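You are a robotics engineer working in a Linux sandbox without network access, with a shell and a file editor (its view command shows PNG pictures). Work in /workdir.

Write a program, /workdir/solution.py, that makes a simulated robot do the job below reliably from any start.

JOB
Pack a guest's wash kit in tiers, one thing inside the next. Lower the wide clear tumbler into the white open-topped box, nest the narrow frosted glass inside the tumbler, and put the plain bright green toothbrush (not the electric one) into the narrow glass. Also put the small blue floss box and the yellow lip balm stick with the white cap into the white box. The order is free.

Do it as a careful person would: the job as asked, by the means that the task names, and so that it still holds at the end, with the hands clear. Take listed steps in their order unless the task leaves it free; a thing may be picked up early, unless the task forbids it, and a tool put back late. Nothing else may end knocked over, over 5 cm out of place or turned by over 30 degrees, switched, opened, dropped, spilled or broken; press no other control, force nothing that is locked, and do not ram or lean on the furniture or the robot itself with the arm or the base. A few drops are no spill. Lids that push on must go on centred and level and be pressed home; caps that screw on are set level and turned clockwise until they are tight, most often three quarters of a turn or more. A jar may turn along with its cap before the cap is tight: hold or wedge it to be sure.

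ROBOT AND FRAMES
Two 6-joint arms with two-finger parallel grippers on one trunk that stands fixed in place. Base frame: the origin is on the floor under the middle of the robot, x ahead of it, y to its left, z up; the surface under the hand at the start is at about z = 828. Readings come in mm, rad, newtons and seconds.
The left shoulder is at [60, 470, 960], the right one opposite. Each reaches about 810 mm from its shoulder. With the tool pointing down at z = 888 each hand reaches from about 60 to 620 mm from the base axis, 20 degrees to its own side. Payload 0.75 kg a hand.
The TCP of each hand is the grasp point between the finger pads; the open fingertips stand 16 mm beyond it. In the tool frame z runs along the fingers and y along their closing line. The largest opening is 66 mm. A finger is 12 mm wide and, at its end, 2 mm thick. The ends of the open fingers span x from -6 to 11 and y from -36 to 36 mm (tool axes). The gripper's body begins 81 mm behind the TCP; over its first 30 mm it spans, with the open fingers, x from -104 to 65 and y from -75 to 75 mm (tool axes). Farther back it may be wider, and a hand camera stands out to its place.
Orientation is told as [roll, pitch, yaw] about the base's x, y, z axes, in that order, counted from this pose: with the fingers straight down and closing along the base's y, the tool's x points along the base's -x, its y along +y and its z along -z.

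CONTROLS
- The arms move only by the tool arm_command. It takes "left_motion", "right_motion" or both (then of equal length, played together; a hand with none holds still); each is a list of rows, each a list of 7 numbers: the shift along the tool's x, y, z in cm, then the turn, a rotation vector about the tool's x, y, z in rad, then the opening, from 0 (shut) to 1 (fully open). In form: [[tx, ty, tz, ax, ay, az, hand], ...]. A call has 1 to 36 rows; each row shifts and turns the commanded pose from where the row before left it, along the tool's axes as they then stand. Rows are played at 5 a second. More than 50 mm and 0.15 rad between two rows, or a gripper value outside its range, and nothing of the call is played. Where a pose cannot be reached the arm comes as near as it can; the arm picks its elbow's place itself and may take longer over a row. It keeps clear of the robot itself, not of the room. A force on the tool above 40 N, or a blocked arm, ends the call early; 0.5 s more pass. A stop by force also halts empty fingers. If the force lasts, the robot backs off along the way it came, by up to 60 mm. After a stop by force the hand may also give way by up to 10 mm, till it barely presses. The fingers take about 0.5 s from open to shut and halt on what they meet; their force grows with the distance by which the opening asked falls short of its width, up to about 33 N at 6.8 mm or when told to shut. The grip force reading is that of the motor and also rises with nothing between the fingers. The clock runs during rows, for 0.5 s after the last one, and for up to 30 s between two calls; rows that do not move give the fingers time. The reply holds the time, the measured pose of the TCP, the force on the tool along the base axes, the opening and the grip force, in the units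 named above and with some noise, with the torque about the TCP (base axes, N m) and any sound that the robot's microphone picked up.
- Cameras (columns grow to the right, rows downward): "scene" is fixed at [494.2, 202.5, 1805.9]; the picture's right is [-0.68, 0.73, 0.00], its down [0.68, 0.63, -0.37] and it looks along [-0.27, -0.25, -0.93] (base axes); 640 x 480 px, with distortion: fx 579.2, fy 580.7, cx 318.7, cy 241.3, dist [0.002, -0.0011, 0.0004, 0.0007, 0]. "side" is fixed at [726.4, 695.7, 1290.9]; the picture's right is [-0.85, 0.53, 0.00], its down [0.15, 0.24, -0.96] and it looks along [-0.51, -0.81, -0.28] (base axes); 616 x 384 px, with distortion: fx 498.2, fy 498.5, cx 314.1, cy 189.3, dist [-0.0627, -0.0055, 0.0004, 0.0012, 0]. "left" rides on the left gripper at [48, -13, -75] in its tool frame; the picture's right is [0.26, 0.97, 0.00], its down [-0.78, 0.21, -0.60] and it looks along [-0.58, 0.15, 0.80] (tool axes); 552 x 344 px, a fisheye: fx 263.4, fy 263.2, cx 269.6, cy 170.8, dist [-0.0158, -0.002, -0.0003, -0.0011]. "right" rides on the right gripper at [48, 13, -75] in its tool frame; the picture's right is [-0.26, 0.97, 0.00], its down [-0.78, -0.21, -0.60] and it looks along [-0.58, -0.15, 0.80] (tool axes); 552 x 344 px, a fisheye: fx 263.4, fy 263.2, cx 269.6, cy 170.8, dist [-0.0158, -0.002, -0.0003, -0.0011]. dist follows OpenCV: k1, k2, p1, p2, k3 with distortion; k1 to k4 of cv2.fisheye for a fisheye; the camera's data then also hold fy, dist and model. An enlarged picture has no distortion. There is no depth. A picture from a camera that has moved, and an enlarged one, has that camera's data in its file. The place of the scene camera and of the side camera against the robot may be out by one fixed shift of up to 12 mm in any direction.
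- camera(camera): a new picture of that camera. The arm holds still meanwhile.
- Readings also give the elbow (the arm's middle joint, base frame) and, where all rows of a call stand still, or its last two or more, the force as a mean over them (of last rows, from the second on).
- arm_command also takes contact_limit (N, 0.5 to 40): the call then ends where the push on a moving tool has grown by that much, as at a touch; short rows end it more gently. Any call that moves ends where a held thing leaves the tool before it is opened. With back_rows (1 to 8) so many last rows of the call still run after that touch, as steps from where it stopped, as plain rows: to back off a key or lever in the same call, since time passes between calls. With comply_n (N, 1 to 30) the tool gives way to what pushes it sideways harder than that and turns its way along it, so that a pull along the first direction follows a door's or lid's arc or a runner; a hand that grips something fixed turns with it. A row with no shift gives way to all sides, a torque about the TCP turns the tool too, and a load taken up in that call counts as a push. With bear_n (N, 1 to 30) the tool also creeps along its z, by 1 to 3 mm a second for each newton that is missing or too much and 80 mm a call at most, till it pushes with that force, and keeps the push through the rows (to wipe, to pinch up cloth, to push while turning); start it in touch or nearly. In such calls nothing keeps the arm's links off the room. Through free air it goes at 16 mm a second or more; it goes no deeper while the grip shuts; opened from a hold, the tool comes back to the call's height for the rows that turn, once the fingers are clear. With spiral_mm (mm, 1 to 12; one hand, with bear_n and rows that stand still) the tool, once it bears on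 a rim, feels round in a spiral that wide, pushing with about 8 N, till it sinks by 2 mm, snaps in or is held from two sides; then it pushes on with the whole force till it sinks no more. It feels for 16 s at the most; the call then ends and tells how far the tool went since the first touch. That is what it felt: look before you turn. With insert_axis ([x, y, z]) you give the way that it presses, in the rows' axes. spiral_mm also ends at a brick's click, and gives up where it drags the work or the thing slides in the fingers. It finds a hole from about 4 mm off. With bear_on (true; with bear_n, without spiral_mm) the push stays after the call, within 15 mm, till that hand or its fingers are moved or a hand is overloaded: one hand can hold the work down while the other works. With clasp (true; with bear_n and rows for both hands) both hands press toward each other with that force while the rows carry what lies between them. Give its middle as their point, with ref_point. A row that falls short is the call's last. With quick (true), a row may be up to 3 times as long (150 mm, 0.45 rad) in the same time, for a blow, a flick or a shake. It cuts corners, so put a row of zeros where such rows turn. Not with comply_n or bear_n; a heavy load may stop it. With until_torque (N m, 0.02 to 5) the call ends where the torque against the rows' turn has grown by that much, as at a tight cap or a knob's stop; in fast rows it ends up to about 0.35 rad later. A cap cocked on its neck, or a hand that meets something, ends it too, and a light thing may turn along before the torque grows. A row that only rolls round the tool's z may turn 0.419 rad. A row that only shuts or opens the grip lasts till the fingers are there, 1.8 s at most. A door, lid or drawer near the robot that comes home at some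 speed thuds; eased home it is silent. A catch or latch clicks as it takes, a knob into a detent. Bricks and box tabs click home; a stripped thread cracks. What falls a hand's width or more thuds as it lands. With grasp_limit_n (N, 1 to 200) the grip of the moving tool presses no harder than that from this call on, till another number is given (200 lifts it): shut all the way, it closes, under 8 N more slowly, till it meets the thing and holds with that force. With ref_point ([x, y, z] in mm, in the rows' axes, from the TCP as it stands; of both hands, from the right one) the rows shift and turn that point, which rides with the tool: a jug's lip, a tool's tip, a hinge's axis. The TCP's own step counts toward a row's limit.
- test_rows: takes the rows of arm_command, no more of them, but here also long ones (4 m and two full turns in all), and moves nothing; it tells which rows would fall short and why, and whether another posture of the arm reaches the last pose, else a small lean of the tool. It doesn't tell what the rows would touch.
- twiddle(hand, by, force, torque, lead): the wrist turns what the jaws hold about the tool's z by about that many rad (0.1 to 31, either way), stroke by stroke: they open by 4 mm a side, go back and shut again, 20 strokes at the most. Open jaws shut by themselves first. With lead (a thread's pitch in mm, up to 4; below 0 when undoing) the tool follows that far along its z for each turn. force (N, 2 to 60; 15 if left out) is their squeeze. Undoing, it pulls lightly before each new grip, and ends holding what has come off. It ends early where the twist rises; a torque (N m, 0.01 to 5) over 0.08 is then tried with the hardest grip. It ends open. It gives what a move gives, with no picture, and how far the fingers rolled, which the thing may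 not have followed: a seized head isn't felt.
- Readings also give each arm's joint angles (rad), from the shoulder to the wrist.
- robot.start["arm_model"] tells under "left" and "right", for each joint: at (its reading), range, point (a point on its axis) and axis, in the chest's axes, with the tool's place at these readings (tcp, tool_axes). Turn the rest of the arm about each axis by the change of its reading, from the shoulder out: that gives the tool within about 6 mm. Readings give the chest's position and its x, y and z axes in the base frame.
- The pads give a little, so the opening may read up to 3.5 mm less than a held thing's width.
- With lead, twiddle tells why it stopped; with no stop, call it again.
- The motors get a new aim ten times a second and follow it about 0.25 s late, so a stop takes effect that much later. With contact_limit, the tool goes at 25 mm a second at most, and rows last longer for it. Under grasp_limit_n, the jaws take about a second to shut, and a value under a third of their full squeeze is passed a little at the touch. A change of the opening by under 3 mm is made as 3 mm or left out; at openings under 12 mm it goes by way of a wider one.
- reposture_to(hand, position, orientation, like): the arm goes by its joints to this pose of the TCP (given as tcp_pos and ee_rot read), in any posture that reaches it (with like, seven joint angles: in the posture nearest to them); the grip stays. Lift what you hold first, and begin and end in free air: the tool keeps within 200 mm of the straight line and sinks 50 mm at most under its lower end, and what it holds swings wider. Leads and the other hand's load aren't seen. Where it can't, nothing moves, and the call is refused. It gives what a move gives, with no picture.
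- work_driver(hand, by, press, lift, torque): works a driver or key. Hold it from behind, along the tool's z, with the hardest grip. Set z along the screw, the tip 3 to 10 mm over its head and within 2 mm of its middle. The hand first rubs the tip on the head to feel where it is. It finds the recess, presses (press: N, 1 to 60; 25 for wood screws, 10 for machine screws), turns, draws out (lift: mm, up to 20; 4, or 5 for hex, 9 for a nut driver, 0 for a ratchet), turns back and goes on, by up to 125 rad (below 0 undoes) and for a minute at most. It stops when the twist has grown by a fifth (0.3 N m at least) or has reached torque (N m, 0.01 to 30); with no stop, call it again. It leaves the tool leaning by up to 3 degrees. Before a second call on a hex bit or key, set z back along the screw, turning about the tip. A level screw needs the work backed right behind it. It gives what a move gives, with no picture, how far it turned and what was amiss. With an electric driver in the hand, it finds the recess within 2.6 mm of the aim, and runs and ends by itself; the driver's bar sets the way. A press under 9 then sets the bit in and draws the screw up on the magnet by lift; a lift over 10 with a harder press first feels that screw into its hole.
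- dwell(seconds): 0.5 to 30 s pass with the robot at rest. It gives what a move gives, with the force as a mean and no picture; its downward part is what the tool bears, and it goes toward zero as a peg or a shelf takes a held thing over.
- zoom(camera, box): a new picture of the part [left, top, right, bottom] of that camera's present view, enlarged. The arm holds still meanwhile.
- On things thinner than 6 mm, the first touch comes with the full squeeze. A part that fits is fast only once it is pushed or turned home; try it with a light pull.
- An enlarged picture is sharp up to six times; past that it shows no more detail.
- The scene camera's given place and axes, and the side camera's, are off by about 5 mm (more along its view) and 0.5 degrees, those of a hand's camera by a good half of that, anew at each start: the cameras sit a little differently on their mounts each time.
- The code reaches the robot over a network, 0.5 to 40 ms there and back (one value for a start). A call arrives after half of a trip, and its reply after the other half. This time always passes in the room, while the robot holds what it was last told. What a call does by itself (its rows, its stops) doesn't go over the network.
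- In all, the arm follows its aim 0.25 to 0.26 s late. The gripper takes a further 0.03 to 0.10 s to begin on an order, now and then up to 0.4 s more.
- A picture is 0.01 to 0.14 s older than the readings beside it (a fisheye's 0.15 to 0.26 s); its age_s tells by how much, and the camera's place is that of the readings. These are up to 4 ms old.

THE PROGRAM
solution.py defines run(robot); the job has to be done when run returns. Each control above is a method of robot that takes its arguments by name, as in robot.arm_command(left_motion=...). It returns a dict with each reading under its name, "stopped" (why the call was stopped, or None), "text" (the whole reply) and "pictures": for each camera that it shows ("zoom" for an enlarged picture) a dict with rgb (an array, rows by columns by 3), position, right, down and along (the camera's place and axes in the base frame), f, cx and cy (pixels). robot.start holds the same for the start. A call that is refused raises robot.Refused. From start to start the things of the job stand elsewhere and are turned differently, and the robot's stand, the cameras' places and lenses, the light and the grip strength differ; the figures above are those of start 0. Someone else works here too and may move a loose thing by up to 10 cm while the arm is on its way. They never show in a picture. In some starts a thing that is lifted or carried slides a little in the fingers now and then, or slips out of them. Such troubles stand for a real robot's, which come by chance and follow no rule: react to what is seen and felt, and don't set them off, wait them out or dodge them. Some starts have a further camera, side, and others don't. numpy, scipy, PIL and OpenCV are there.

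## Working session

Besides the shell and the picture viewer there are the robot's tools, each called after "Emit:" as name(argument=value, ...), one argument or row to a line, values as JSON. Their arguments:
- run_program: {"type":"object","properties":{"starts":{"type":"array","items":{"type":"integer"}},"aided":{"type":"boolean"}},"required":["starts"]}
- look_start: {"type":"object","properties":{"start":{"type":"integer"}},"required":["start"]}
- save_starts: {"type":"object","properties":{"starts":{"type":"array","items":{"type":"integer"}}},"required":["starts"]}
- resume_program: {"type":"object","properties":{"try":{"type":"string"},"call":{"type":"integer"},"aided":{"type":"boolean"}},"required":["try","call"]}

Start 0 reads:
clock: 0.0
left_tcp_pos: [301.0, 187.1, 1140.0]
left_ee_rot: [0.007, 0.007, -0.002]
left_contact_force: [-0.4, -0.5, 0.4]
left_wrist_torque: [0.0, 0.04, 0.03]
left_gripper_width: 65.9
left_finger_force: 0.1
left_joint angles: [0.866, 0.091, 0.0, 1.189, 0.002, 1.873, 0.862]
left_elbow: [116.1, 404.0, 1253.0]
right_tcp_pos: [283.3, -62.0, 1138.5]
right_ee_rot: [-0.011, 0.007, 0.004]
right_contact_force: [2.1, 3.4, 3.0]
right_wrist_torque: [-0.09, 0.06, -0.02]
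right_gripper_width: 65.9
right_finger_force: 0.0
right_joint angles: [1.07, 0.578, 0.0, 0.431, 0.002, 2.145, 1.066]
right_elbow: [162.9, -281.7, 1179.0]
chest position: [0.2, -0.1, 960.2]
chest axes: [[1.0, 0.0, 0.0], [0.0, 1.0, 0.0], [0.0, 0.0, 1.0]]
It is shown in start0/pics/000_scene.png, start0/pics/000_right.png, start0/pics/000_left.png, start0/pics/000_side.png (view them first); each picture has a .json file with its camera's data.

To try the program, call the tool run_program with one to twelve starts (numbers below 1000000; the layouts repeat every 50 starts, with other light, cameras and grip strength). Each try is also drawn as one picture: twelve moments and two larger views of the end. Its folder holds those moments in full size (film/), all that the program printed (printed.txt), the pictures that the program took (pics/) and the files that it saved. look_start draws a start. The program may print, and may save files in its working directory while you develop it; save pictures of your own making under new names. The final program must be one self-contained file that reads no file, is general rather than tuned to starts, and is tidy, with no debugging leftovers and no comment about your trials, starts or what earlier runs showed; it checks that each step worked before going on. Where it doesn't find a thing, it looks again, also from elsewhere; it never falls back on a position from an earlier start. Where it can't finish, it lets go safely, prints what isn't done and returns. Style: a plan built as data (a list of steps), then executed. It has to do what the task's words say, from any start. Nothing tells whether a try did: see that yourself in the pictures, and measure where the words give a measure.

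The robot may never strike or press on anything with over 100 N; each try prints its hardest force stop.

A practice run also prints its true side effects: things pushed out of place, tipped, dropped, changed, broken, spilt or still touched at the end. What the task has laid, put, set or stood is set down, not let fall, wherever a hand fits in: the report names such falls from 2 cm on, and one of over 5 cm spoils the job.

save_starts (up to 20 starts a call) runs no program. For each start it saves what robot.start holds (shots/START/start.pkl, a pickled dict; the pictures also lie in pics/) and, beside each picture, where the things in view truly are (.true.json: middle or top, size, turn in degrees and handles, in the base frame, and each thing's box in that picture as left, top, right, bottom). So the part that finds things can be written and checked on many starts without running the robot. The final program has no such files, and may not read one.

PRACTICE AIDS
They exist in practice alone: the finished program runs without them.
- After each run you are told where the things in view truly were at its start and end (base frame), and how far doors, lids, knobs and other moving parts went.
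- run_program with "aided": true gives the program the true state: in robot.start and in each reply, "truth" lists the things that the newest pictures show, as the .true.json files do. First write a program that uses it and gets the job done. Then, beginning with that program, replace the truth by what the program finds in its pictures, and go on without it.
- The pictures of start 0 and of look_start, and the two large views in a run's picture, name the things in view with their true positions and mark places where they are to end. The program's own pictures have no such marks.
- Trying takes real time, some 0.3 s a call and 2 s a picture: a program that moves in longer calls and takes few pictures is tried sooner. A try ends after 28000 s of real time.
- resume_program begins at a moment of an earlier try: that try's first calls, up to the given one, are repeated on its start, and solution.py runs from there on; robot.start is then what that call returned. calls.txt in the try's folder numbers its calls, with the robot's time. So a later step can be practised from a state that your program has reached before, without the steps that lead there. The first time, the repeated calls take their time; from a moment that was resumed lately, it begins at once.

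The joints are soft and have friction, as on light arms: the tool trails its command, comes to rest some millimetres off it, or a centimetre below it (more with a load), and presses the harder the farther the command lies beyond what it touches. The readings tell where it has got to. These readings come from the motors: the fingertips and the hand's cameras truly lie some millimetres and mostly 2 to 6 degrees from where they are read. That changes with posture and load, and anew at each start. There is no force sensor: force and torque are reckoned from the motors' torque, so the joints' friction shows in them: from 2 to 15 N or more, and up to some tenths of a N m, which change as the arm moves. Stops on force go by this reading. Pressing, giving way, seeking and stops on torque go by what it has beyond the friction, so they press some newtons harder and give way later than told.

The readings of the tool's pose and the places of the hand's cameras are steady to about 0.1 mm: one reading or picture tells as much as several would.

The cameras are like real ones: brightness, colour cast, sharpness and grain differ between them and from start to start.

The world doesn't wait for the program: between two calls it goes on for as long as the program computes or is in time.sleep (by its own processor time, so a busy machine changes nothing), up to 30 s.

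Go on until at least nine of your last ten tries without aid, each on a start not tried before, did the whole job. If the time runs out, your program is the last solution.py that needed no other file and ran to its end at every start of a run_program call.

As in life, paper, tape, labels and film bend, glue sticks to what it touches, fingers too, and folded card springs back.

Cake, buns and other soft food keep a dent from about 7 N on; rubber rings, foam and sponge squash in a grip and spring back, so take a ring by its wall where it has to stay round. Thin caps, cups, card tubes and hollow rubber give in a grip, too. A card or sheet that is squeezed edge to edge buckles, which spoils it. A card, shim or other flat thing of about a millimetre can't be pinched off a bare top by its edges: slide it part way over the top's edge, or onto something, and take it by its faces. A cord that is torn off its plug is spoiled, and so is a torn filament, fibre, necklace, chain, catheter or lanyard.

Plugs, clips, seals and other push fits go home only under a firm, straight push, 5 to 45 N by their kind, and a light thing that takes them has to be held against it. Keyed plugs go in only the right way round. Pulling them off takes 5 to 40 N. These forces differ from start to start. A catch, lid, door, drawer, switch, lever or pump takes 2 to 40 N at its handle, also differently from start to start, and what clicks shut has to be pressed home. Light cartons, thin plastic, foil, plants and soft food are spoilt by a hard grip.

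```bash
cd /workdir && ls -laR . | head -50 && cat start0/pics/*.json | head -150; nproc; free -g; python3 -c "import cv2, scipy, numpy, sys; print(cv2.__version__, scipy.__version__, numpy.__version__, sys.version)"
```

```text
.:
total 16
drwxr-xr-x  4 agent agent 4096 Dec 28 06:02 .
drwxr-xr-x 22 root  root  4096 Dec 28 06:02 ..
drwxr-xr-x  2 agent agent 4096 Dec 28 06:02 pics
drwxr-xr-x  3 agent agent 4096 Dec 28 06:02 start0

./pics:
total 8
drwxr-xr-x 2 agent agent 4096 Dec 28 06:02 .
drwxr-xr-x 4 agent agent 4096 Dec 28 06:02 ..

./start0:
total 12
drwxr-xr-x 3 agent agent 4096 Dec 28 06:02 .
drwxr-xr-x 4 agent agent 4096 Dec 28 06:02 ..
drwxr-xr-x 2 agent agent 4096 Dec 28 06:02 pics

./start0/pics:
total 1324
drwxr-xr-x 2 agent agent   4096 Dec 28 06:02 .
drwxr-xr-x 3 agent agent   4096 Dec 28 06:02 ..
-rw-r--r-- 1 agent agent    273 Jan  1  1970 000_left.json
-rw-r--r-- 1 agent agent 272194 Jan  1  1970 000_left.png
-rw-r--r-- 1 agent agent    274 Jan  1  1970 000_right.json
-rw-r--r-- 1 agent agent 306823 Jan  1  1970 000_right.png
-rw-r--r-- 1 agent agent    273 Jan  1  1970 000_scene.json
-rw-r--r-- 1 agent agent 392751 Jan  1  1970 000_scene.png
-rw-r--r-- 1 agent agent    275 Jan  1  1970 000_side.json
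-rw-r--r-- 1 agent agent 355965 Jan  1  1970 000_side.png
{"position": [252.6, 173.1, 1214.9], "right": [-0.2548, 0.9669, 0.0087], "down": [0.7798, 0.2002, 0.5931], "along": [0.5718, 0.1579, -0.8051], "f": 263.4, "cx": 269.6, "cy": 170.8, "fy": 263.2, "dist": [-0.0158, -0.002, -0.0003, -0.0011], "model": "fisheye", "age_s": 0.21}{"position": [236.4, -48.3, 1214.3], "right": [0.2526, 0.9675, -0.0128], "down": [0.7802, -0.1959, 0.5941], "along": [0.5723, -0.16, -0.8043], "f": 263.4, "cx": 269.6, "cy": 170.8, "fy": 263.2, "dist": [-0.0158, -0.002, -0.0003, -0.0011], "model": "fisheye", "age_s": 0.168}{"position": [494.2, 202.5, 1805.9], "right": [-0.6798, 0.7334, 0.0], "down": [0.6823, 0.6325, -0.3666], "along": [-0.2689, -0.2492, -0.9304], "f": 579.2, "cx": 318.7, "cy": 241.3, "fy": 580.7, "dist": [0.002, -0.0011, 0.0004, 0.0007, 0], "model": "radial", "age_s": 0.077}{"position": [726.4, 695.7, 1290.9], "right": [-0.8459, 0.5333, 0.0], "down": [0.1497, 0.2374, -0.9598], "along": [-0.5119, -0.8119, -0.2806], "f": 498.2, "cx": 314.1, "cy": 189.3, "fy": 498.5, "dist": [-0.0627, -0.0055, 0.0004, 0.0012, 0], "model": "radial", "age_s": 0.071}2
               total        used        free      shared  buff/cache   available
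Mem:               3           0           3           0           0           3
Swap:              0           0           0
4.12.0 1.16.1 2.3.5 3.13.15 (main, Aug  5 2026, 12:25:43) [GCC 15.3.0]
```

View /workdir/start0/pics/000_scene.png

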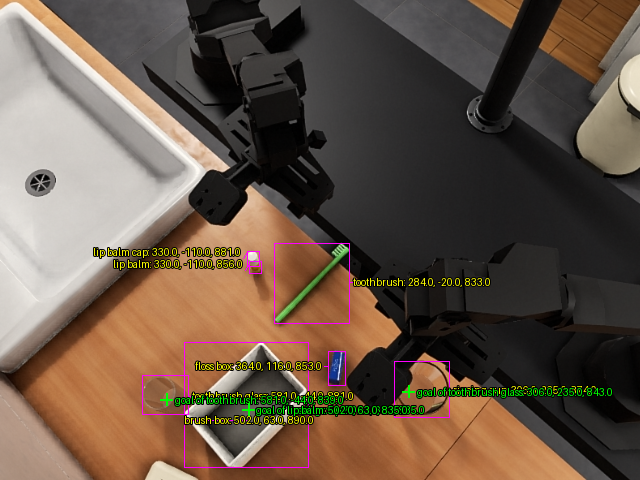

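View /workdir/start0/pics/000_right.png

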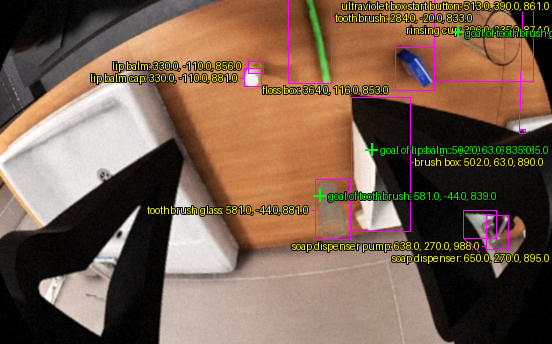

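View /workdir/start0/pics/000_left.png

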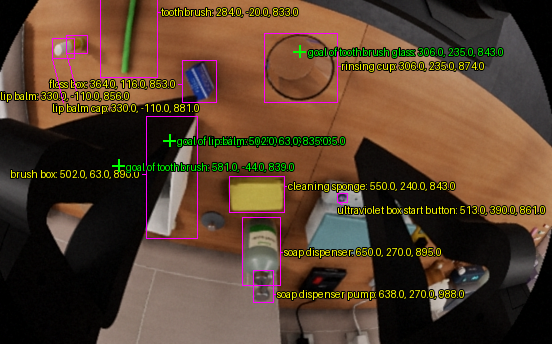

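View /workdir/start0/pics/000_side.png

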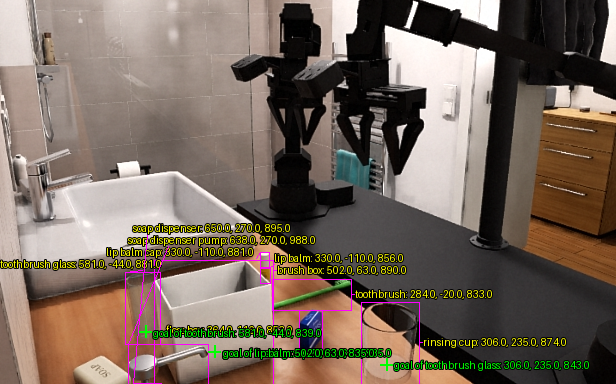

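Emit:
save_starts(
  starts=[0,1,2,3,4,5,6,7,8,9,10,11,12,13,14,15,16,17,18,19],
)

```text
shots/0: start.pkl, pics/000_scene.true.json, pics/000_right.true.json, pics/000_left.true.json, pics/000_side.true.json
shots/1: start.pkl, pics/000_scene.true.json, pics/000_right.true.json, pics/000_left.true.json, pics/000_side.true.json
shots/2: start.pkl, pics/000_scene.true.json, pics/000_right.true.json, pics/000_left.true.json, pics/000_side.true.json
shots/3: start.pkl, pics/000_scene.true.json, pics/000_right.true.json, pics/000_left.true.json, pics/000_side.true.json
shots/4: start.pkl, pics/000_scene.true.json, pics/000_right.true.json, pics/000_left.true.json, pics/000_side.true.json
shots/5: start.pkl, pics/000_scene.true.json, pics/000_right.true.json, pics/000_left.true.json, pics/000_side.true.json
shots/6: start.pkl, pics/000_scene.true.json, pics/000_right.true.json, pics/000_left.true.json, pics/000_side.true.json
shots/7: start.pkl, pics/000_scene.true.json, pics/000_right.true.json, pics/000_left.true.json, pics/000_side.true.json
shots/8: start.pkl, pics/000_scene.true.json, pics/000_right.true.json, pics/000_left.true.json, pics/000_side.true.json
shots/9: start.pkl, pics/000_scene.true.json, pics/000_right.true.json, pics/000_left.true.json, pics/000_side.true.json
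shots/10: start.pkl, pics/000_scene.true.json, pics/000_right.true.json, pics/000_left.true.json, pics/000_side.true.json
shots/11: start.pkl, pics/000_scene.true.json, pics/000_right.true.json, pics/000_left.true.json, pics/000_side.true.json
shots/12: start.pkl, pics/000_scene.true.json, pics/000_right.true.json, pics/000_left.true.json, pics/000_side.true.json
shots/13: start.pkl, pics/000_scene.true.json, pics/000_right.true.json, pics/000_left.true.json, pics/000_side.true.json
shots/14: start.pkl, pics/000_scene.true.json, pics/000_right.true.json, pics/000_left.true.json, pics/000_side.true.json
shots/15: start.pkl, pics/000_scene.true.json, pics/000_right.true.json, pics/000_left.true.json, pics/000_side.true.json
shots/16: start.pkl, pics/000_scene.true.json, pics/000_right.true.json, pics/000_left.true.json, pics/000_side.true.json
shots/17: start.pkl, pics/000_scene.true.json, pics/000_right.true.json, pics/000_left.true.json, pics/000_side.true.json
shots/18: start.pkl, pics/000_scene.true.json, pics/000_right.true.json, pics/000_left.true.json, pics/000_side.true.json
shots/19: start.pkl, pics/000_scene.true.json, pics/000_right.true.json, pics/000_left.true.json, pics/000_side.true.json
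```

```bash
cd /workdir && ls -R shots/0 shots/1; cat shots/0/pics/000_scene.true.json; echo; cat shots/0/pics/000_left.true.json; echo; python3 -c "
import pickle
d=pickle.load(open('shots/0/start.pkl','rb'))
for k,v in d.items():
    if k=='pictures':
        for c,p in v.items(): print(c,{a:(b if a!='rgb' else b.shape) for a,b in p.items()})
    else: print(k,repr(v))
"
```

```text
shots/0:
pics
start.pkl

shots/0/pics:
000_left.json
000_left.png
000_left.true.json
000_right.json
000_right.png
000_right.true.json
000_scene.json
000_scene.png
000_scene.true.json
000_side.json
000_side.png
000_side.true.json

shots/1:
pics
start.pkl

shots/1/pics:
000_left.json
000_left.png
000_left.true.json
000_right.json
000_right.png
000_right.true.json
000_scene.json
000_scene.png
000_scene.true.json
000_side.json
000_side.png
000_side.true.json
{"time_s": 0.0, "things": [{"name": "rinsing cup", "centre": [306.0, 235.0, 874.0], "size": [80.0, 78.0, 92.0], "yaw": -5.0, "tilt": 0, "foot_top_z": [828.0, 920.0], "box": [394, 361, 449, 417]}, {"name": "brush box", "centre": [502.0, 63.0, 890.0], "size": [150.0, 100.0, 125.0], "yaw": -3.0, "tilt": 0, "foot_top_z": [828.0, 953.0], "box": [184, 342, 308, 467]}, {"name": "toothbrush glass", "centre": [581.0, -44.0, 881.0], "size": [50.0, 50.0, 105.0], "yaw": 89.0, "tilt": 0, "foot_top_z": [828.0, 933.0], "box": [142, 375, 188, 414]}, {"name": "toothbrush", "centre": [284.0, -20.0, 833.0], "size": [19.0, 10.0, 188.0], "yaw": -90.0, "tilt": 90, "foot_top_z": [828.0, 838.0], "box": [274, 243, 349, 323]}, {"name": "floss box", "centre": [364.0, 116.0, 853.0], "size": [45.0, 18.0, 50.0], "yaw": -149.0, "tilt": 0, "foot_top_z": [828.0, 878.0], "box": [328, 351, 345, 385]}, {"name": "lip balm", "centre": [330.0, -110.0, 856.0], "size": [17.0, 17.0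, 55.0], "yaw": -90.0, "tilt": 0, "foot_top_z": [828.0, 883.0], "box": [249, 261, 261, 273]}, {"name": "lip balm cap", "centre": [330.0, -110.0, 881.0], "size": [18.0, 18.0, 26.0], "yaw": -90.0, "tilt": 0, "foot_top_z": [868.0, 894.0], "box": [247, 251, 259, 266]}, {"name": "soap dispenser pump", "centre": [638.0, 270.0, 988.0], "handles": [[650.0, 270.0, 996.0]], "moves": "slides", "axis": [0.0, 0.0, -1.0], "now": -0.0, "shut_open": [0.0, 14.0]}, {"name": "cleaning sponge", "centre": [550.0, 240.0, 843.0], "corners": [[589.0, 204.0, 843.0], [566.0, 291.0, 843.0], [511.0, 276.0, 843.0], [534.0, 189.0, 843.0]], "top_z": 858.0}, {"name": "ultraviolet box start button", "centre": [513.0, 390.0, 861.0], "handles": [[513.0, 390.0, 863.0]], "moves": "slides", "axis": [0.0, 0.0, -1.0], "now": -0.0, "shut_open": [0.0, 3.0]}, {"name": "soap dispenser", "centre": [650.0, 270.0, 895.0], "size": [68.0, 68.0, 134.0], "yaw": -90.0, "tilt": 0, "foot_top_z": [828.0, 962.0]}]}
{"time_s": 0.0, "things": [{"name": "rinsing cup", "centre": [306.0, 235.0, 874.0], "size": [80.0, 78.0, 92.0], "yaw": -5.0, "tilt": 0, "foot_top_z": [828.0, 920.0], "box": [264, 33, 337, 102]}, {"name": "brush box", "centre": [502.0, 63.0, 890.0], "size": [150.0, 100.0, 125.0], "yaw": -3.0, "tilt": 0, "foot_top_z": [828.0, 953.0], "box": [146, 116, 197, 238]}, {"name": "toothbrush glass", "centre": [581.0, -44.0, 881.0], "size": [50.0, 50.0, 105.0], "yaw": 89.0, "tilt": 0, "foot_top_z": [828.0, 933.0]}, {"name": "toothbrush", "centre": [284.0, -20.0, 833.0], "size": [19.0, 10.0, 188.0], "yaw": -90.0, "tilt": 90, "foot_top_z": [828.0, 838.0], "box": [100, -47, 157, 77]}, {"name": "floss box", "centre": [364.0, 116.0, 853.0], "size": [45.0, 18.0, 50.0], "yaw": -149.0, "tilt": 0, "foot_top_z": [828.0, 878.0], "box":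 [182, 60, 216, 102]}, {"name": "lip balm", "centre": [330.0, -110.0, 856.0], "size": [17.0, 17.0, 55.0], "yaw": -90.0, "tilt": 0, "foot_top_z": [828.0, 883.0], "box": [66, 35, 87, 53]}, {"name": "lip balm cap", "centre": [330.0, -110.0, 881.0], "size": [18.0, 18.0, 26.0], "yaw": -90.0, "tilt": 0, "foot_top_z": [868.0, 894.0], "box": [52, 38, 74, 58]}, {"name": "soap dispenser pump", "centre": [638.0, 270.0, 988.0], "handles": [[650.0, 270.0, 996.0]], "moves": "slides", "axis": [0.0, 0.0, -1.0], "now": -0.0, "shut_open": [0.0, 14.0], "box": [253, 270, 273, 302]}, {"name": "cleaning sponge", "centre": [550.0, 240.0, 843.0], "corners": [[589.0, 204.0, 843.0], [566.0, 291.0, 843.0], [511.0, 276.0, 843.0], [534.0, 189.0, 843.0]], "top_z": 858.0, "box": [229, 176, 284, 212]}, {"name": "ultraviolet box start button", "centre": [513.0, 390.0, 861.0], "handles": [[513.0, 390.0, 863.0]], "moves": "slides", "axis": [0.0, 0.0, -1.0], "now": -0.0, "shut_open": [0.0, 3.0], "box": [337, 193, 347, 202]}, {"name": "soap dispenser", "centre": [650.0, 270.0, 895.0], "size": [68.0, 68.0, 134.0], "yaw": -90.0, "tilt": 0, "foot_top_z": [828.0, 962.0], "box": [242, 217, 280, 285]}]}
stopped None
text 'clock: 0.0\nleft_tcp_pos: [301.0, 187.1, 1140.0]\nleft_ee_rot: [0.007, 0.007, -0.002]\nleft_contact_force: [-0.4, -0.5, 0.4]\nleft_wrist_torque: [0.0, 0.04, 0.03]\nleft_gripper_width: 65.9\nleft_finger_force: 0.1\nleft_joint angles: [0.866, 0.091, 0.0, 1.189, 0.002, 1.873, 0.862]\nleft_elbow: [116.1, 404.0, 1253.0]\nright_tcp_pos: [283.3, -62.0, 1138.5]\nright_ee_rot: [-0.011, 0.007, 0.004]\nright_contact_force: [2.1, 3.4, 3.0]\nright_wrist_torque: [-0.09, 0.06, -0.02]\nright_gripper_width: 65.9\nright_finger_force: 0.0\nright_joint angles: [1.07, 0.578, 0.0, 0.431, 0.002, 2.145, 1.066]\nright_elbow: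 [162.9, -281.7, 1179.0]\nchest position: [0.2, -0.1, 960.2]\nchest axes: [[1.0, 0.0, 0.0], [0.0, 1.0, 0.0], [0.0, 0.0, 1.0]]'
clock 0.0
left_tcp_pos [301.0, 187.1, 1140.0]
left_ee_rot [0.007, 0.007, -0.002]
left_contact_force [-0.4, -0.5, 0.4]
left_wrist_torque [0.0, 0.04, 0.03]
left_gripper_width 65.9
left_finger_force 0.1
left_joint angles [0.866, 0.091, 0.0, 1.189, 0.002, 1.873, 0.862]
left_elbow [116.1, 404.0, 1253.0]
right_tcp_pos [283.3, -62.0, 1138.5]
right_ee_rot [-0.011, 0.007, 0.004]
right_contact_force [2.1, 3.4, 3.0]
right_wrist_torque [-0.09, 0.06, -0.02]
right_gripper_width 65.9
right_finger_force 0.0
right_joint angles [1.07, 0.578, 0.0, 0.431, 0.002, 2.145, 1.066]
right_elbow [162.9, -281.7, 1179.0]
chest position [0.2, -0.1, 960.2]
chest axes [[1.0, 0.0, 0.0], [0.0, 1.0, 0.0], [0.0, 0.0, 1.0]]
scene {'position': array([ 494.2,  202.5, 1805.9]), 'right': array([-0.6798,  0.7334,  0.    ]), 'down': array([ 0.6823,  0.6325, -0.3666]), 'along': array([-0.2689, -0.2492, -0.9304]), 'f': 579.2, 'cx': 318.7, 'cy': 241.3, 'fy': 580.7, 'dist': array([ 0.002 , -0.0011,  0.0004,  0.0007,  0.    ]), 'model': 'radial', 'age_s': 0.077, 'rgb': (480, 640, 3)}
right {'position': array([ 236.4,  -48.3, 1214.3]), 'right': array([ 0.2526,  0.9675, -0.0128]), 'down': array([ 0.7802, -0.1959,  0.5941]), 'along': array([ 0.5723, -0.16  , -0.8043]), 'f': 263.4, 'cx': 269.6, 'cy': 170.8, 'fy': 263.2, 'dist': array([-0.0158, -0.002 , -0.0003, -0.0011]), 'model': 'fisheye', 'age_s': 0.168, 'rgb': (344, 552, 3)}
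left {'position': array([ 252.6,  173.1, 1214.9]), 'right': array([-0.2548,  0.9669,  0.0087]), 'down': array([0.7798, 0.2002, 0.5931]), 'along': array([ 0.5718,  0.1579, -0.8051]), 'f': 263.4, 'cx': 269.6, 'cy': 170.8, 'fy': 263.2, 'dist': array([-0.0158, -0.002 , -0.0003, -0.0011]), 'model': 'fisheye', 'age_s': 0.21, 'rgb': (344, 552, 3)}
side {'position': array([ 726.4,  695.7, 1290.9]), 'right': array([-0.8459,  0.5333,  0.    ]), 'down': array([ 0.1497,  0.2374, -0.9598]), 'along': array([-0.5119, -0.8119, -0.2806]), 'f': 498.2, 'cx': 314.1, 'cy': 189.3, 'fy': 498.5, 'dist': array([-0.0627, -0.0055,  0.0004,  0.0012,  0.    ]), 'model': 'radial', 'age_s': 0.071, 'rgb': (384, 616, 3)}
arm_model {'left': {'at': [0.86481, 0.09041, 0.00017, 1.18874, 0.0014, 1.87344, 0.86307], 'range': [[-3.05433, 3.05433], [-1.81514, 1.22173], [0.0, 0.0], [0.03491, 3.10669], [-3.05433, 3.05433], [-1.8326, 2.19911], [-3.05433, 3.05433]], 'point': [[60.0, 470.0, -48.0], [60.0, 470.0, 0.0], [60.0, 470.0, 0.0], [116.1, 404.2, 293.4], [240.3, 258.5, 350.9], [302.5, 185.6, 379.6], [301.6, 186.4, 274.9]], 'axis': [[0.0, 0.0, -1.0], [0.761, 0.6487, 0.0], [0.0, 0.0, 0.0], [0.761, 0.6487, 0.0], [-0.6214, 0.7289, -0.2875], [0.7613, 0.6484, -0.0014], [0.0082, -0.0075, 0.9999]], 'slides': [False, False, False, False, False, False, False], 'tcp': [300.9, 187.1, 179.9], 'tool_axes': [[-1.0, 0.0015, 0.0074], [0.0015, 1.0, 0.0074], [-0.0074, 0.0075, -0.9999]]}, 'right': {'at': [1.06954, 0.5784, 0.0, 0.43127, 0.00192, 2.14571, 1.06657], 'range': [[-3.05433, 3.05433], [-1.81514, 1.22173], [0.0, 0.0], [0.03491, 3.10669], [-3.05433, 3.05433], [-1.8326, 2.19911], [-3.05433, 3.05433]], 'point': [[60.0, -470.0, -48.1], [60.0, -470.0, 0.0], [60.0, -470.0, 0.0], [162.8, -282.4, 218.6], [244.1, -133.9, 325.1], [284.8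, -59.7, 378.3], [284.0, -60.9, 273.6]], 'axis': [[0.0, 0.0, 1.0], [-0.877, 0.4805, 0.0], [0.0, 0.0, 0.0], [-0.877, 0.4805, 0.0], [0.4068, 0.7425, 0.5322], [-0.8775, 0.4796, 0.0016], [-0.0079, -0.0112, -0.9999]], 'slides': [False, False, False, False, False, False, False], 'tcp': [283.3, -61.9, 178.6], 'tool_axes': [[-1.0, -0.0031, 0.0072], [-0.0032, 0.9999, -0.0112], [-0.0071, -0.0112, -0.9999]]}}
```

Emit:
save_starts(
  starts=[20,21,22,23,24,25,26,27,28,29,30,31,32,33,34,35,36,37,38,39],
)

```text
shots/20: start.pkl, pics/000_scene.true.json, pics/000_right.true.json, pics/000_left.true.json, pics/000_side.true.json
shots/21: start.pkl, pics/000_scene.true.json, pics/000_right.true.json, pics/000_left.true.json, pics/000_side.true.json
shots/22: start.pkl, pics/000_scene.true.json, pics/000_right.true.json, pics/000_left.true.json, pics/000_side.true.json
shots/23: start.pkl, pics/000_scene.true.json, pics/000_right.true.json, pics/000_left.true.json, pics/000_side.true.json
shots/24: start.pkl, pics/000_scene.true.json, pics/000_right.true.json, pics/000_left.true.json, pics/000_side.true.json
shots/25: start.pkl, pics/000_scene.true.json, pics/000_right.true.json, pics/000_left.true.json, pics/000_side.true.json
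shots/26: start.pkl, pics/000_scene.true.json, pics/000_right.true.json, pics/000_left.true.json, pics/000_side.true.json
shots/27: start.pkl, pics/000_scene.true.json, pics/000_right.true.json, pics/000_left.true.json, pics/000_side.true.json
shots/28: start.pkl, pics/000_scene.true.json, pics/000_right.true.json, pics/000_left.true.json, pics/000_side.true.json
shots/29: start.pkl, pics/000_scene.true.json, pics/000_right.true.json, pics/000_left.true.json, pics/000_side.true.json
shots/30: start.pkl, pics/000_scene.true.json, pics/000_right.true.json, pics/000_left.true.json, pics/000_side.true.json
shots/31: start.pkl, pics/000_scene.true.json, pics/000_right.true.json, pics/000_left.true.json, pics/000_side.true.json
shots/32: start.pkl, pics/000_scene.true.json, pics/000_right.true.json, pics/000_left.true.json, pics/000_side.true.json
shots/33: start.pkl, pics/000_scene.true.json, pics/000_right.true.json, pics/000_left.true.json, pics/000_side.true.json
shots/34: start.pkl, pics/000_scene.true.json, pics/000_right.true.json, pics/000_left.true.json, pics/000_side.true.json
shots/35: start.pkl, pics/000_scene.true.json, pics/000_right.true.json, pics/000_left.true.json, pics/000_side.true.json
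shots/36: start.pkl, pics/000_scene.true.json, pics/000_right.true.json, pics/000_left.true.json, pics/000_side.true.json
shots/37: start.pkl, pics/000_scene.true.json, pics/000_right.true.json, pics/000_left.true.json, pics/000_side.true.json
shots/38: start.pkl, pics/000_scene.true.json, pics/000_right.true.json, pics/000_left.true.json, pics/000_side.true.json
shots/39: start.pkl, pics/000_scene.true.json, pics/000_right.true.json, pics/000_left.true.json, pics/000_side.true.json
```

```bash
cd /workdir && cat > tab.py <<'E'
import json,glob,pickle,sys,os
import numpy as np
for s in sorted(int(x) for x in os.listdir('shots')):
    T={}
    for f in glob.glob(f'shots/{s}/pics/*.true.json'):
        for t in json.load(open(f))['things']: T[t['name']]=t
    d=pickle.load(open(f'shots/{s}/start.pkl','rb'))
    print('==',s,list(d['pictures']),d['pictures']['scene']['position'],d['left_tcp_pos'],d['right_tcp_pos'],d['chest position'])
    for n in ['rinsing cup','brush box','toothbrush glass','toothbrush','floss box','lip balm','lip balm cap']:
        t=T.get(n)
        if t: print('  ',n,t['centre'],t['size'],t['yaw'],t['tilt'],t['foot_top_z'])
        else: print('  ',n,'MISSING')
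    print('   other',[(n,t['centre']) for n,t in T.items() if n not in ['rinsing cup','brush box','toothbrush glass','toothbrush','floss box','lip balm','lip balm cap']])
E
python3 tab.py | head -190
```

```text
== 0 ['scene', 'right', 'left', 'side'] [ 494.2  202.5 1805.9] [301.0, 187.1, 1140.0] [283.3, -62.0, 1138.5] [0.2, -0.1, 960.2]
   rinsing cup [306.0, 235.0, 874.0] [80.0, 78.0, 92.0] -5.0 0 [828.0, 920.0]
   brush box [502.0, 63.0, 890.0] [150.0, 100.0, 125.0] -3.0 0 [828.0, 953.0]
   toothbrush glass [581.0, -44.0, 881.0] [50.0, 50.0, 105.0] 89.0 0 [828.0, 933.0]
   toothbrush [284.0, -20.0, 833.0] [19.0, 10.0, 188.0] -90.0 90 [828.0, 838.0]
   floss box [364.0, 116.0, 853.0] [45.0, 18.0, 50.0] -149.0 0 [828.0, 878.0]
   lip balm [330.0, -110.0, 856.0] [17.0, 17.0, 55.0] -90.0 0 [828.0, 883.0]
   lip balm cap [330.0, -110.0, 881.0] [18.0, 18.0, 26.0] -90.0 0 [868.0, 894.0]
   other [('soap dispenser pump', [638.0, 270.0, 988.0]), ('cleaning sponge', [550.0, 240.0, 843.0]), ('ultraviolet box start button', [513.0, 390.0, 861.0]), ('soap dispenser', [650.0, 270.0, 895.0])]
== 1 ['scene', 'right', 'left', 'side'] [ 544.5  123.5 1794.5] [267.4, 112.9, 1139.3] [275.2, -92.6, 1138.2] [0.2, 0.0, 960.1]
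   rinsing cup [491.0, 191.0, 874.0] [80.0, 78.0, 92.0] -144.0 0 [828.0, 920.0]
   brush box [444.0, 19.0, 890.0] [150.0, 100.0, 125.0] -171.0 0 [828.0, 953.0]
   toothbrush glass [541.0, -140.0, 881.0] [50.0, 50.0, 105.0] 34.0 0 [828.0, 933.0]
   toothbrush [334.0, -70.0, 833.0] [19.0, 10.0, 188.0] -90.0 90 [828.0, 838.0]
   floss box [324.0, 104.0, 853.0] [45.0, 18.0, 50.0] 10.0 0 [828.0, 878.0]
   lip balm [380.0, -160.0, 856.0] [17.0, 17.0, 55.0] -90.0 0 [828.0, 883.0]
   lip balm cap [380.0, -160.0, 881.0] [18.0, 18.0, 26.0] -90.0 0 [868.0, 894.0]
   other []
== 2 ['scene', 'right', 'left', 'side'] [ 473.1  167.7 1762.2] [282.8, 67.7, 1138.5] [284.7, -211.6, 1140.3] [-0.2, 0.0, 960.1]
   rinsing cup [484.0, 103.0, 874.0] [80.0, 78.0, 92.0] -48.0 0 [828.0, 920.0]
   brush box [472.0, -55.0, 890.0] [150.0, 100.0, 125.0] 49.0 0 [828.0, 953.0]
   toothbrush glass [547.0, -195.0, 881.0] [50.0, 50.0, 105.0] 126.0 0 [828.0, 933.0]
   toothbrush [334.0, -170.0, 833.0] [19.0, 10.0, 188.0] -90.0 90 [828.0, 838.0]
   floss box [294.0, 94.0, 853.0] [45.0, 18.0, 50.0] 154.0 0 [828.0, 878.0]
   lip balm [380.0, -260.0, 856.0] [17.0, 17.0, 55.0] -90.0 0 [828.0, 883.0]
   lip balm cap [380.0, -260.0, 881.0] [18.0, 18.0, 26.0] -90.0 0 [868.0, 894.0]
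   other [('ultraviolet box start button', [563.0, 240.0, 861.0]), ('cleaning sponge', [600.0, 90.0, 843.0]), ('soap dispenser pump', [688.0, 120.0, 988.0])]
== 3 ['scene', 'right', 'left', 'side'] [ 443.1  -40.6 2156.9] [272.5, 101.5, 1139.1] [261.0, -127.2, 1139.4] [-0.1, 0.1, 959.9]
   rinsing cup [367.0, 171.0, 874.0] [80.0, 78.0, 92.0] -68.0 0 [828.0, 920.0]
   brush box [508.0, 31.0, 890.0] [150.0, 100.0, 125.0] 160.0 0 [828.0, 953.0]
   toothbrush glass [462.0, -151.0, 881.0] [50.0, 50.0, 105.0] 166.0 0 [828.0, 933.0]
   toothbrush [334.0, -70.0, 833.0] [19.0, 10.0, 188.0] -90.0 90 [828.0, 838.0]
   floss box [370.0, 87.0, 853.0] [45.0, 18.0, 50.0] 3.0 0 [828.0, 878.0]
   lip balm [380.0, -160.0, 856.0] [17.0, 17.0, 55.0] -90.0 0 [828.0, 883.0]
   lip balm cap [380.0, -160.0, 881.0] [18.0, 18.0, 26.0] -90.0 0 [868.0, 894.0]
   other [('cleaning sponge', [600.0, 190.0, 843.0])]
== 4 ['scene', 'right', 'left', 'side'] [ 626.5  -37.2 1867.1] [396.8, 469.5, 1135.1] [275.5, -223.2, 1140.4] [0.1, -0.1, 960.1]
   rinsing cup [330.0, 58.0, 874.0] [80.0, 78.0, 92.0] 25.0 0 [828.0, 920.0]
   brush box [517.0, -13.0, 890.0] [150.0, 100.0, 125.0] -130.0 0 [828.0, 953.0]
   toothbrush glass [417.0, -289.0, 881.0] [50.0, 50.0, 105.0] 118.0 0 [828.0, 933.0]
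   toothbrush [284.0, -120.0, 833.0] [19.0, 10.0, 188.0] -90.0 90 [828.0, 838.0]
   floss box [286.0, -27.0, 853.0] [45.0, 18.0, 50.0] 142.0 0 [828.0, 878.0]
   lip balm [330.0, -210.0, 856.0] [17.0, 17.0, 55.0] -90.0 0 [828.0, 883.0]
   lip balm cap [330.0, -210.0, 881.0] [18.0, 18.0, 26.0] -90.0 0 [868.0, 894.0]
   other [('ultraviolet box lid', [584.0, 370.0, 885.0]), ('battery tester test button', [546.0, 566.0, 851.0]), ('ultraviolet box', [566.0, 370.0, 853.0]), ('ultraviolet box start button', [513.0, 290.0, 861.0]), ('rechargeable battery', [550.0, 685.0, 853.0]), ('battery tester', [580.0, 570.0, 848.0]), ('soap dispenser pump', [638.0, 170.0, 988.0])]
== 5 ['scene', 'right', 'left', 'side'] [ 504.2   20.2 1808.7] [284.2, 61.1, 1138.3] [298.5, -190.4, 1140.1] [0.0, -0.1, 959.9]
   rinsing cup [336.0, -18.0, 874.0] [80.0, 78.0, 92.0] 70.0 0 [828.0, 920.0]
   brush box [553.0, 3.0, 890.0] [150.0, 100.0, 125.0] -166.0 0 [828.0, 953.0]
   toothbrush glass [573.0, -166.0, 881.0] [50.0, 50.0, 105.0] 110.0 0 [828.0, 933.0]
   toothbrush [334.0, -120.0, 833.0] [19.0, 10.0, 188.0] -90.0 90 [828.0, 838.0]
   floss box [380.0, 163.0, 853.0] [45.0, 18.0, 50.0] -132.0 0 [828.0, 878.0]
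   lip balm [380.0, -210.0, 856.0] [17.0, 17.0, 55.0] -90.0 0 [828.0, 883.0]
   lip balm cap [380.0, -210.0, 881.0] [18.0, 18.0, 26.0] -90.0 0 [868.0, 894.0]
   other [('cleaning sponge', [600.0, 140.0, 843.0]), ('soap dispenser pump', [688.0, 170.0, 988.0])]
== 6 ['scene', 'right', 'left', 'side'] [ 511.6 -193.3 1824.8] [273.2, 98.1, 1139.3] [256.4, -135.6, 1139.8] [0.0, 0.1, 960.0]
   rinsing cup [445.0, 155.0, 874.0] [80.0, 78.0, 92.0] 76.0 0 [828.0, 920.0]
   brush box [613.0, -21.0, 890.0] [150.0, 100.0, 125.0] 78.0 0 [828.0, 953.0]
   toothbrush glass [500.0, -253.0, 881.0] [50.0, 50.0, 105.0] 10.0 0 [828.0, 933.0]
   toothbrush [384.0, -120.0, 833.0] [19.0, 10.0, 188.0] -90.0 90 [828.0, 838.0]
   floss box [367.0, 129.0, 853.0] [45.0, 18.0, 50.0] -78.0 0 [828.0, 878.0]
   lip balm [430.0, -210.0, 856.0] [17.0, 17.0, 55.0] -90.0 0 [828.0, 883.0]
   lip balm cap [430.0, -210.0, 881.0] [18.0, 18.0, 26.0] -90.0 0 [868.0, 894.0]
   other []
== 7 ['scene', 'right', 'left', 'side'] [ 474.3  -41.2 1844.2] [266.8, 113.5, 1139.6] [276.8, -87.8, 1138.8] [0.2, -0.1, 960.0]
   rinsing cup [511.0, 195.0, 874.0] [80.0, 78.0, 92.0] -46.0 0 [828.0, 920.0]
   brush box [621.0, 44.0, 890.0] [150.0, 100.0, 125.0] -168.0 0 [828.0, 953.0]
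   toothbrush glass [660.0, -146.0, 881.0] [50.0, 50.0, 105.0] -141.0 0 [828.0, 933.0]
   toothbrush [384.0, -20.0, 833.0] [19.0, 10.0, 188.0] -90.0 90 [828.0, 838.0]
   floss box [399.0, 42.0, 853.0] [45.0, 18.0, 50.0] -21.0 0 [828.0, 878.0]
   lip balm [430.0, -110.0, 856.0] [17.0, 17.0, 55.0] -90.0 0 [828.0, 883.0]
   lip balm cap [430.0, -110.0, 881.0] [18.0, 18.0, 26.0] -90.0 0 [868.0, 894.0]
   other []
== 8 ['scene', 'right', 'left', 'side'] [ 533.2   87.1 1773.5] [281.3, 73.0, 1138.6] [260.2, -127.9, 1139.2] [-0.0, 0.1, 960.1]
   rinsing cup [390.0, -21.0, 874.0] [80.0, 78.0, 92.0] -66.0 0 [828.0, 920.0]
   brush box [596.0, -60.0, 890.0] [150.0, 100.0, 125.0] -94.0 0 [828.0, 953.0]
   toothbrush glass [486.0, -89.0, 881.0] [50.0, 50.0, 105.0] -10.0 0 [828.0, 933.0]
   toothbrush [334.0, -120.0, 833.0] [19.0, 10.0, 188.0] -90.0 90 [828.0, 838.0]
   floss box [329.0, 131.0, 853.0] [45.0, 18.0, 50.0] 9.0 0 [828.0, 878.0]
   lip balm [380.0, -210.0, 856.0] [17.0, 17.0, 55.0] -90.0 0 [828.0, 883.0]
   lip balm cap [380.0, -210.0, 881.0] [18.0, 18.0, 26.0] -90.0 0 [868.0, 894.0]
   other [('cleaning sponge', [600.0, 140.0, 843.0]), ('soap dispenser pump', [688.0, 170.0, 988.0]), ('ultraviolet box start button', [563.0, 290.0, 861.0])]
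== 9 ['scene', 'right', 'left', 'side'] [ 461.9  224.7 1797.6] [262.4, 124.4, 1139.5] [263.1, -122.2, 1139.9] [-0.1, 0.2, 960.2]
   rinsing cup [396.0, 232.0, 874.0] [80.0, 78.0, 92.0] -17.0 0 [828.0, 920.0]
   brush box [540.0, 64.0, 890.0] [150.0, 100.0, 125.0] 162.0 0 [828.0, 953.0]
   toothbrush glass [486.0, -181.0, 881.0] [50.0, 50.0, 105.0] 138.0 0 [828.0, 933.0]
   toothbrush [334.0, -70.0, 833.0] [19.0, 10.0, 188.0] -90.0 90 [828.0, 838.0]
   floss box [286.0, 144.0, 853.0] [45.0, 18.0, 50.0] 98.0 0 [828.0, 878.0]
   lip balm [380.0, -160.0, 856.0] [17.0, 17.0, 55.0] -90.0 0 [828.0, 883.0]
   lip balm cap [380.0, -160.0, 881.0] [18.0, 18.0, 26.0] -90.0 0 [868.0, 894.0]
   other []
== 10 ['scene', 'right', 'left', 'side'] [ 659.6   41.4 1756.2] [277.9, 84.5, 1138.2] [304.7, -181.1, 1140.2] [0.1, 0.0, 959.9]
   rinsing cup [372.0, 43.0, 874.0] [80.0, 78.0, 92.0] -81.0 0 [828.0, 920.0]
   brush box [569.0, -44.0, 890.0] [150.0, 100.0, 125.0] -155.0 0 [828.0, 953.0]
   toothbrush glass [439.0, -171.0, 881.0] [50.0, 50.0, 105.0] -41.0 0 [828.0, 933.0]
   toothbrush [334.0, -70.0, 833.0] [19.0, 10.0, 188.0] -90.0 90 [828.0, 838.0]
   floss box [342.0, 146.0, 853.0] [45.0, 18.0, 50.0] -91.0 0 [828.0, 878.0]
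   lip balm [380.0, -160.0, 856.0] [17.0, 17.0, 55.0] -90.0 0 [828.0, 883.0]
   lip balm cap [380.0, -160.0, 881.0] [18.0, 18.0, 26.0] -90.0 0 [868.0, 894.0]
   other []
== 11 ['scene', 'right', 'left', 'side'] [ 603.3  128.8 1787.9] [270.1, 108.1, 1162.5] [268.2, -110.3, 1139.6] [-0.1, -0.1, 960.0]
   rinsing cup [539.0, 180.0, 874.0] [80.0, 78.0, 92.0] 94.0 0 [828.0, 920.0]
   brush box [587.0, 48.0, 890.0] [150.0, 100.0, 125.0] -2.0 0 [828.0, 953.0]
   toothbrush glass [515.0, -216.0, 881.0] [50.0, 50.0, 105.0] -68.0 0 [828.0, 933.0]
   toothbrush [384.0, -20.0, 833.0] [19.0, 10.0, 188.0] -90.0 90 [828.0, 838.0]
   floss box [468.0, 260.0, 853.0] [45.0, 18.0, 50.0] -19.0 0 [828.0, 878.0]
   lip balm [430.0, -110.0, 856.0] [17.0, 17.0, 55.0] -90.0 0 [828.0, 883.0]
   lip balm cap [430.0, -110.0, 881.0] [18.0, 18.0, 26.0] -90.0 0 [868.0, 894.0]
   other []
== 12 ['scene', 'right', 'left', 'side'] [ 626.5  -94.6 1880. ] [397.0, 470.4, 1135.1] [299.3, -190.3, 1139.5] [-0.1, -0.1, 960.0]
   rinsing cup [356.0, -31.0, 874.0] [80.0, 78.0, 92.0] -126.0 0 [828.0, 920.0]
   brush box [513.0, -63.0, 890.0] [150.0, 100.0, 125.0] -60.0 0 [828.0, 953.0]
   toothbrush glass [561.0, -216.0, 881.0] [50.0, 50.0, 105.0] 126.0 0 [828.0, 933.0]
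   toothbrush [284.0, -120.0, 833.0] [19.0, 10.0, 188.0] -90.0 90 [828.0, 838.0]
   floss box [285.0, 56.0, 853.0] [45.0, 18.0, 50.0] 33.0 0 [828.0, 878.0]
   lip balm [330.0, -210.0, 856.0] [17.0, 17.0, 55.0] -90.0 0 [828.0, 883.0]
   lip balm cap [330.0, -210.0, 881.0] [18.0, 18.0, 26.0] -90.0 0 [868.0, 894.0]
   other [('ultraviolet box lid', [584.0, 370.0, 885.0]), ('battery tester test button', [546.0, 566.0, 851.0]), ('ultraviolet box start button', [513.0, 290.0, 861.0]), ('ultraviolet box', [566.0, 370.0, 853.0]), ('rechargeable battery', [550.0, 685.0, 853.0]), ('battery tester', [580.0, 570.0, 848.0]), ('soap dispenser pump', [638.0, 170.0, 988.0])]
== 13 ['scene', 'right', 'left', 'side'] [ 648.9 -139.8 1845.3] [280.8, 72.8, 1139.1] [270.1, -106.6, 1139.2] [-0.1, -0.0, 960.0]
   rinsing cup [362.0, 247.0, 874.0] [80.0, 78.0, 92.0] 10.0 0 [828.0, 920.0]
   brush box [567.0, -128.0, 890.0] [150.0, 100.0, 125.0] 97.0 0 [828.0, 953.0]
   toothbrush glass [678.0, -170.0, 881.0] [50.0, 50.0, 105.0] 154.0 0 [828.0, 933.0]
   toothbrush [384.0, -70.0, 833.0] [19.0, 10.0, 188.0] -90.0 90 [828.0, 838.0]
   floss box [452.0, 86.0, 853.0] [45.0, 18.0, 50.0] -33.0 0 [828.0, 878.0]
   lip balm [430.0, -160.0, 856.0] [17.0, 17.0, 55.0] -90.0 0 [828.0, 883.0]
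   lip balm cap [430.0, -160.0, 881.0] [18.0, 18.0, 26.0] -90.0 0 [868.0, 894.0]
   other []
== 14 ['scene', 'right', 'left', 'side'] [ 628.   -72.4 1798.7] [284.9, 210.9, 1162.6] [281.1, -73.4, 1138.8] [0.0, 0.0, 960.1]
   rinsing cup [400.0, 255.0, 874.0] [80.0, 78.0, 92.0] 44.0 0 [828.0, 920.0]
   brush box [355.0, 82.0, 890.0] [150.0, 100.0, 125.0] -21.0 0 [828.0, 953.0]
   toothbrush glass [590.0, -97.0, 881.0] [50.0, 50.0, 105.0] -47.0 0 [828.0, 933.0]
   toothbrush [284.0, -20.0, 833.0] [19.0, 10.0, 188.0] -90.0 90 [828.0, 838.0]
   floss box [251.0, 316.0, 853.0] [45.0, 18.0, 50.0] 170.0 0 [828.0, 878.0]
   lip balm [330.0, -110.0, 856.0] [17.0, 17.0, 55.0] -90.0 0 [828.0, 883.0]
   lip balm cap [330.0, -110.0, 881.0] [18.0, 18.0, 26.0] -90.0 0 [868.0, 894.0]
   other [('soap dispenser pump', [638.0, 270.0, 988.0]), ('cleaning sponge', [550.0, 240.0, 843.0]), ('ultraviolet box start button', [513.0, 390.0, 861.0])]
== 15 ['scene', 'right', 'left', 'side'] [ 544.8   65.6 1805. ] [267.7, 112.2, 1138.9] [262.8, -122.4, 1139.2] [0.1, 0.1, 960.1]
   rinsing cup [304.0, 92.0, 874.0] [80.0, 78.0, 92.0] 94.0 0 [828.0, 920.0]
   brush box [561.0, 38.0, 890.0] [150.0, 100.0, 125.0] 4.0 0 [828.0, 953.0]
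   toothbrush glass [434.0, -218.0, 881.0] [50.0, 50.0, 105.0] -50.0 0 [828.0, 933.0]
   toothbrush [334.0, -70.0, 833.0] [19.0, 10.0, 188.0] -90.0 90 [828.0, 838.0]
   floss box [314.0, 238.0, 853.0] [45.0, 18.0, 50.0] -39.0 0 [828.0, 878.0]
   lip balm [380.0, -160.0, 856.0] [17.0, 17.0, 55.0] -90.0 0 [828.0, 883.0]
   lip balm cap [380.0, -160.0, 881.0] [18.0, 18.0, 26.0] -90.0 0 [868.0, 894.0]
   other []
== 16 ['scene', 'right', 'left', 'side'] [ 582.6  -29.4 1778.1] [274.6, 94.0, 1138.6] [259.5, -129.7, 1139.7] [0.1, 0.1, 959.8]
   rinsing cup [490.0, 180.0, 874.0] [80.0, 78.0, 92.0] -75.0 0 [828.0, 920.0]
   brush box [537.0, -50.0, 890.0] [150.0, 100.0, 125.0] 157.0 0 [828.0, 953.0]
   toothbrush glass [474.0, -239.0, 881.0] [50.0, 50.0, 105.0] -150.0 0 [828.0, 933.0]
   toothbrush [334.0, -120.0, 833.0] [19.0, 10.0, 188.0] -90.0 90 [828.0, 838.0]
   floss box [288.0, 20.0, 853.0] [45.0, 18.0, 50.0] 173.0 0 [828.0, 878.0]
   lip balm [380.0, -210.0, 856.0] [17.0, 17.0, 55.0] -90.0 0 [828.0, 883.0]
   lip balm cap [380.0, -210.0, 881.0] [18.0, 18.0, 26.0] -90.0 0 [868.0, 894.0]
   other [('cleaning sponge', [600.0, 140.0, 843.0]), ('ultraviolet box start button', [563.0, 290.0, 861.0]), ('soap dispenser pump', [688.0, 170.0, 988.0])]
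== 17 ['scene', 'right', 'left', 'side'] [ 594.5   96.9 1722.3] [265.9, 115.9, 1138.8] [271.8, -100.4, 1139.2] [-0.0, -0.2, 959.9]
   rinsing cup [412.0, 152.0, 874.0] [80.0, 78.0, 92.0] -158.0 0 [828.0, 920.0]
   brush box [494.0, -11.0, 890.0] [150.0, 100.0, 125.0] 177.0 0 [828.0, 953.0]
   toothbrush glass [414.0, -204.0, 881.0] [50.0, 50.0, 105.0] -43.0 0 [828.0, 933.0]
   toothbrush [284.0, -20.0, 833.0] [19.0, 10.0, 188.0] -90.0 90 [828.0, 838.0]
   floss box [318.0, 72.0, 853.0] [45.0, 18.0, 50.0] -35.0 0 [828.0, 878.0]
   lip balm [330.0, -110.0, 856.0] [17.0, 17.0, 55.0] -90.0 0 [828.0, 883.0]
   lip balm cap [330.0, -110.0, 881.0] [18.0, 18.0, 26.0] -90.0 0 [868.0, 894.0]
   other [('cleaning sponge', [550.0, 240.0, 843.0]), ('soap dispenser pump', [638.0, 270.0, 988.0])]
== 18 ['scene', 'right', 'left', 'side'] [ 563.3 -177.6 1801.5] [275.4, 92.4, 1138.9] [279.2, -80.6, 1138.4] [0.1, 0.0, 960.0]
   rinsing cup [357.0, 233.0, 874.0] [80.0, 78.0, 92.0] 23.0 0 [828.0, 920.0]
   brush box [598.0, 45.0, 890.0] [150.0, 100.0, 125.0] 80.0 0 [828.0, 953.0]
   toothbrush glass [533.0, -160.0, 881.0] [50.0, 50.0, 105.0] 116.0 0 [828.0, 933.0]
   toothbrush [334.0, -70.0, 833.0] [19.0, 10.0, 188.0] -90.0 90 [828.0, 838.0]
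   floss box [335.0, 89.0, 853.0] [45.0, 18.0, 50.0] 13.0 0 [828.0, 878.0]
   lip balm [380.0, -160.0, 856.0] [17.0, 17.0, 55.0] -90.0 0 [828.0, 883.0]
   lip balm cap [380.0, -160.0, 881.0] [18.0, 18.0, 26.0] -90.0 0 [868.0, 894.0]
   other [('cleaning sponge', [600.0, 190.0, 843.0])]
== 19 ['scene', 'right', 'left', 'side'] [ 750.8  118.1 2243. ] [396.8, 470.5, 1134.5] [295.2, -196.8, 1139.6] [-0.3, 0.0, 960.0]
   rinsing cup [425.0, 75.0, 874.0] [80.0, 78.0, 92.0] -179.0 0 [828.0, 920.0]
   brush box [576.0, -20.0, 890.0] [150.0, 100.0, 125.0] 2.0 0 [828.0, 953.0]
   toothbrush glass [483.0, -341.0, 881.0] [50.0, 50.0, 105.0] 11.0 0 [828.0, 933.0]
   toothbrush [334.0, -120.0, 833.0] [19.0, 10.0, 188.0] -90.0 90 [828.0, 838.0]
   floss box [326.0, 49.0, 853.0] [45.0, 18.0, 50.0] 164.0 0 [828.0, 878.0]
   lip balm [380.0, -210.0, 856.0] [17.0, 17.0, 55.0] -90.0 0 [828.0, 883.0]
   lip balm cap [380.0, -210.0, 881.0] [18.0, 18.0, 26.0] -90.0 0 [868.0, 894.0]
   other [('ultraviolet box lid', [634.0, 370.0, 885.0]), ('battery tester test button', [596.0, 566.0, 851.0]), ('ultraviolet box start button', [563.0, 290.0, 861.0]), ('ultraviolet box', [616.0, 370.0, 853.0]), ('rechargeable battery', [600.0, 685.0, 853.0]), ('battery tester', [630.0, 570.0, 848.0]), ('soap dispenser pump', [688.0, 170.0, 988.0])]
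== 20 ['scene', 'right', 'left', 'side'] [ 623.6   40.9 1812. ] [272.0, 101.3, 1139.4] [256.8, -133.7, 1139.9] [0.0, -0.1, 960.0]
   rinsing cup [438.0, 263.0, 874.0] [80.0, 78.0, 92.0] -123.0 0 [828.0, 920.0]
   brush box [569.0, -72.0, 890.0] [150.0, 100.0, 125.0] -143.0 0 [828.0, 953.0]
   toothbrush glass [546.0, -199.0, 881.0] [50.0, 50.0, 105.0] -80.0 0 [828.0, 933.0]
   toothbrush [334.0, -20.0, 833.0] [19.0, 10.0, 188.0] -90.0 90 [828.0, 838.0]
   floss box [313.0, 155.0, 853.0] [45.0, 18.0, 50.0] -45.0 0 [828.0, 878.0]
   lip balm [380.0, -110.0, 856.0] [17.0, 17.0, 55.0] -90.0 0 [828.0, 883.0]
   lip balm cap [380.0, -110.0, 881.0] [18.0, 18.0, 26.0] -90.0 0 [868.0, 894.0]
   other []
== 21 ['scene', 'right', 'left', 'side'] [ 614.1  112.8 1783.6] [263.9, 121.3, 1139.5] [276.3, -88.6, 1139.2] [0.1, 0.1, 960.0]
```

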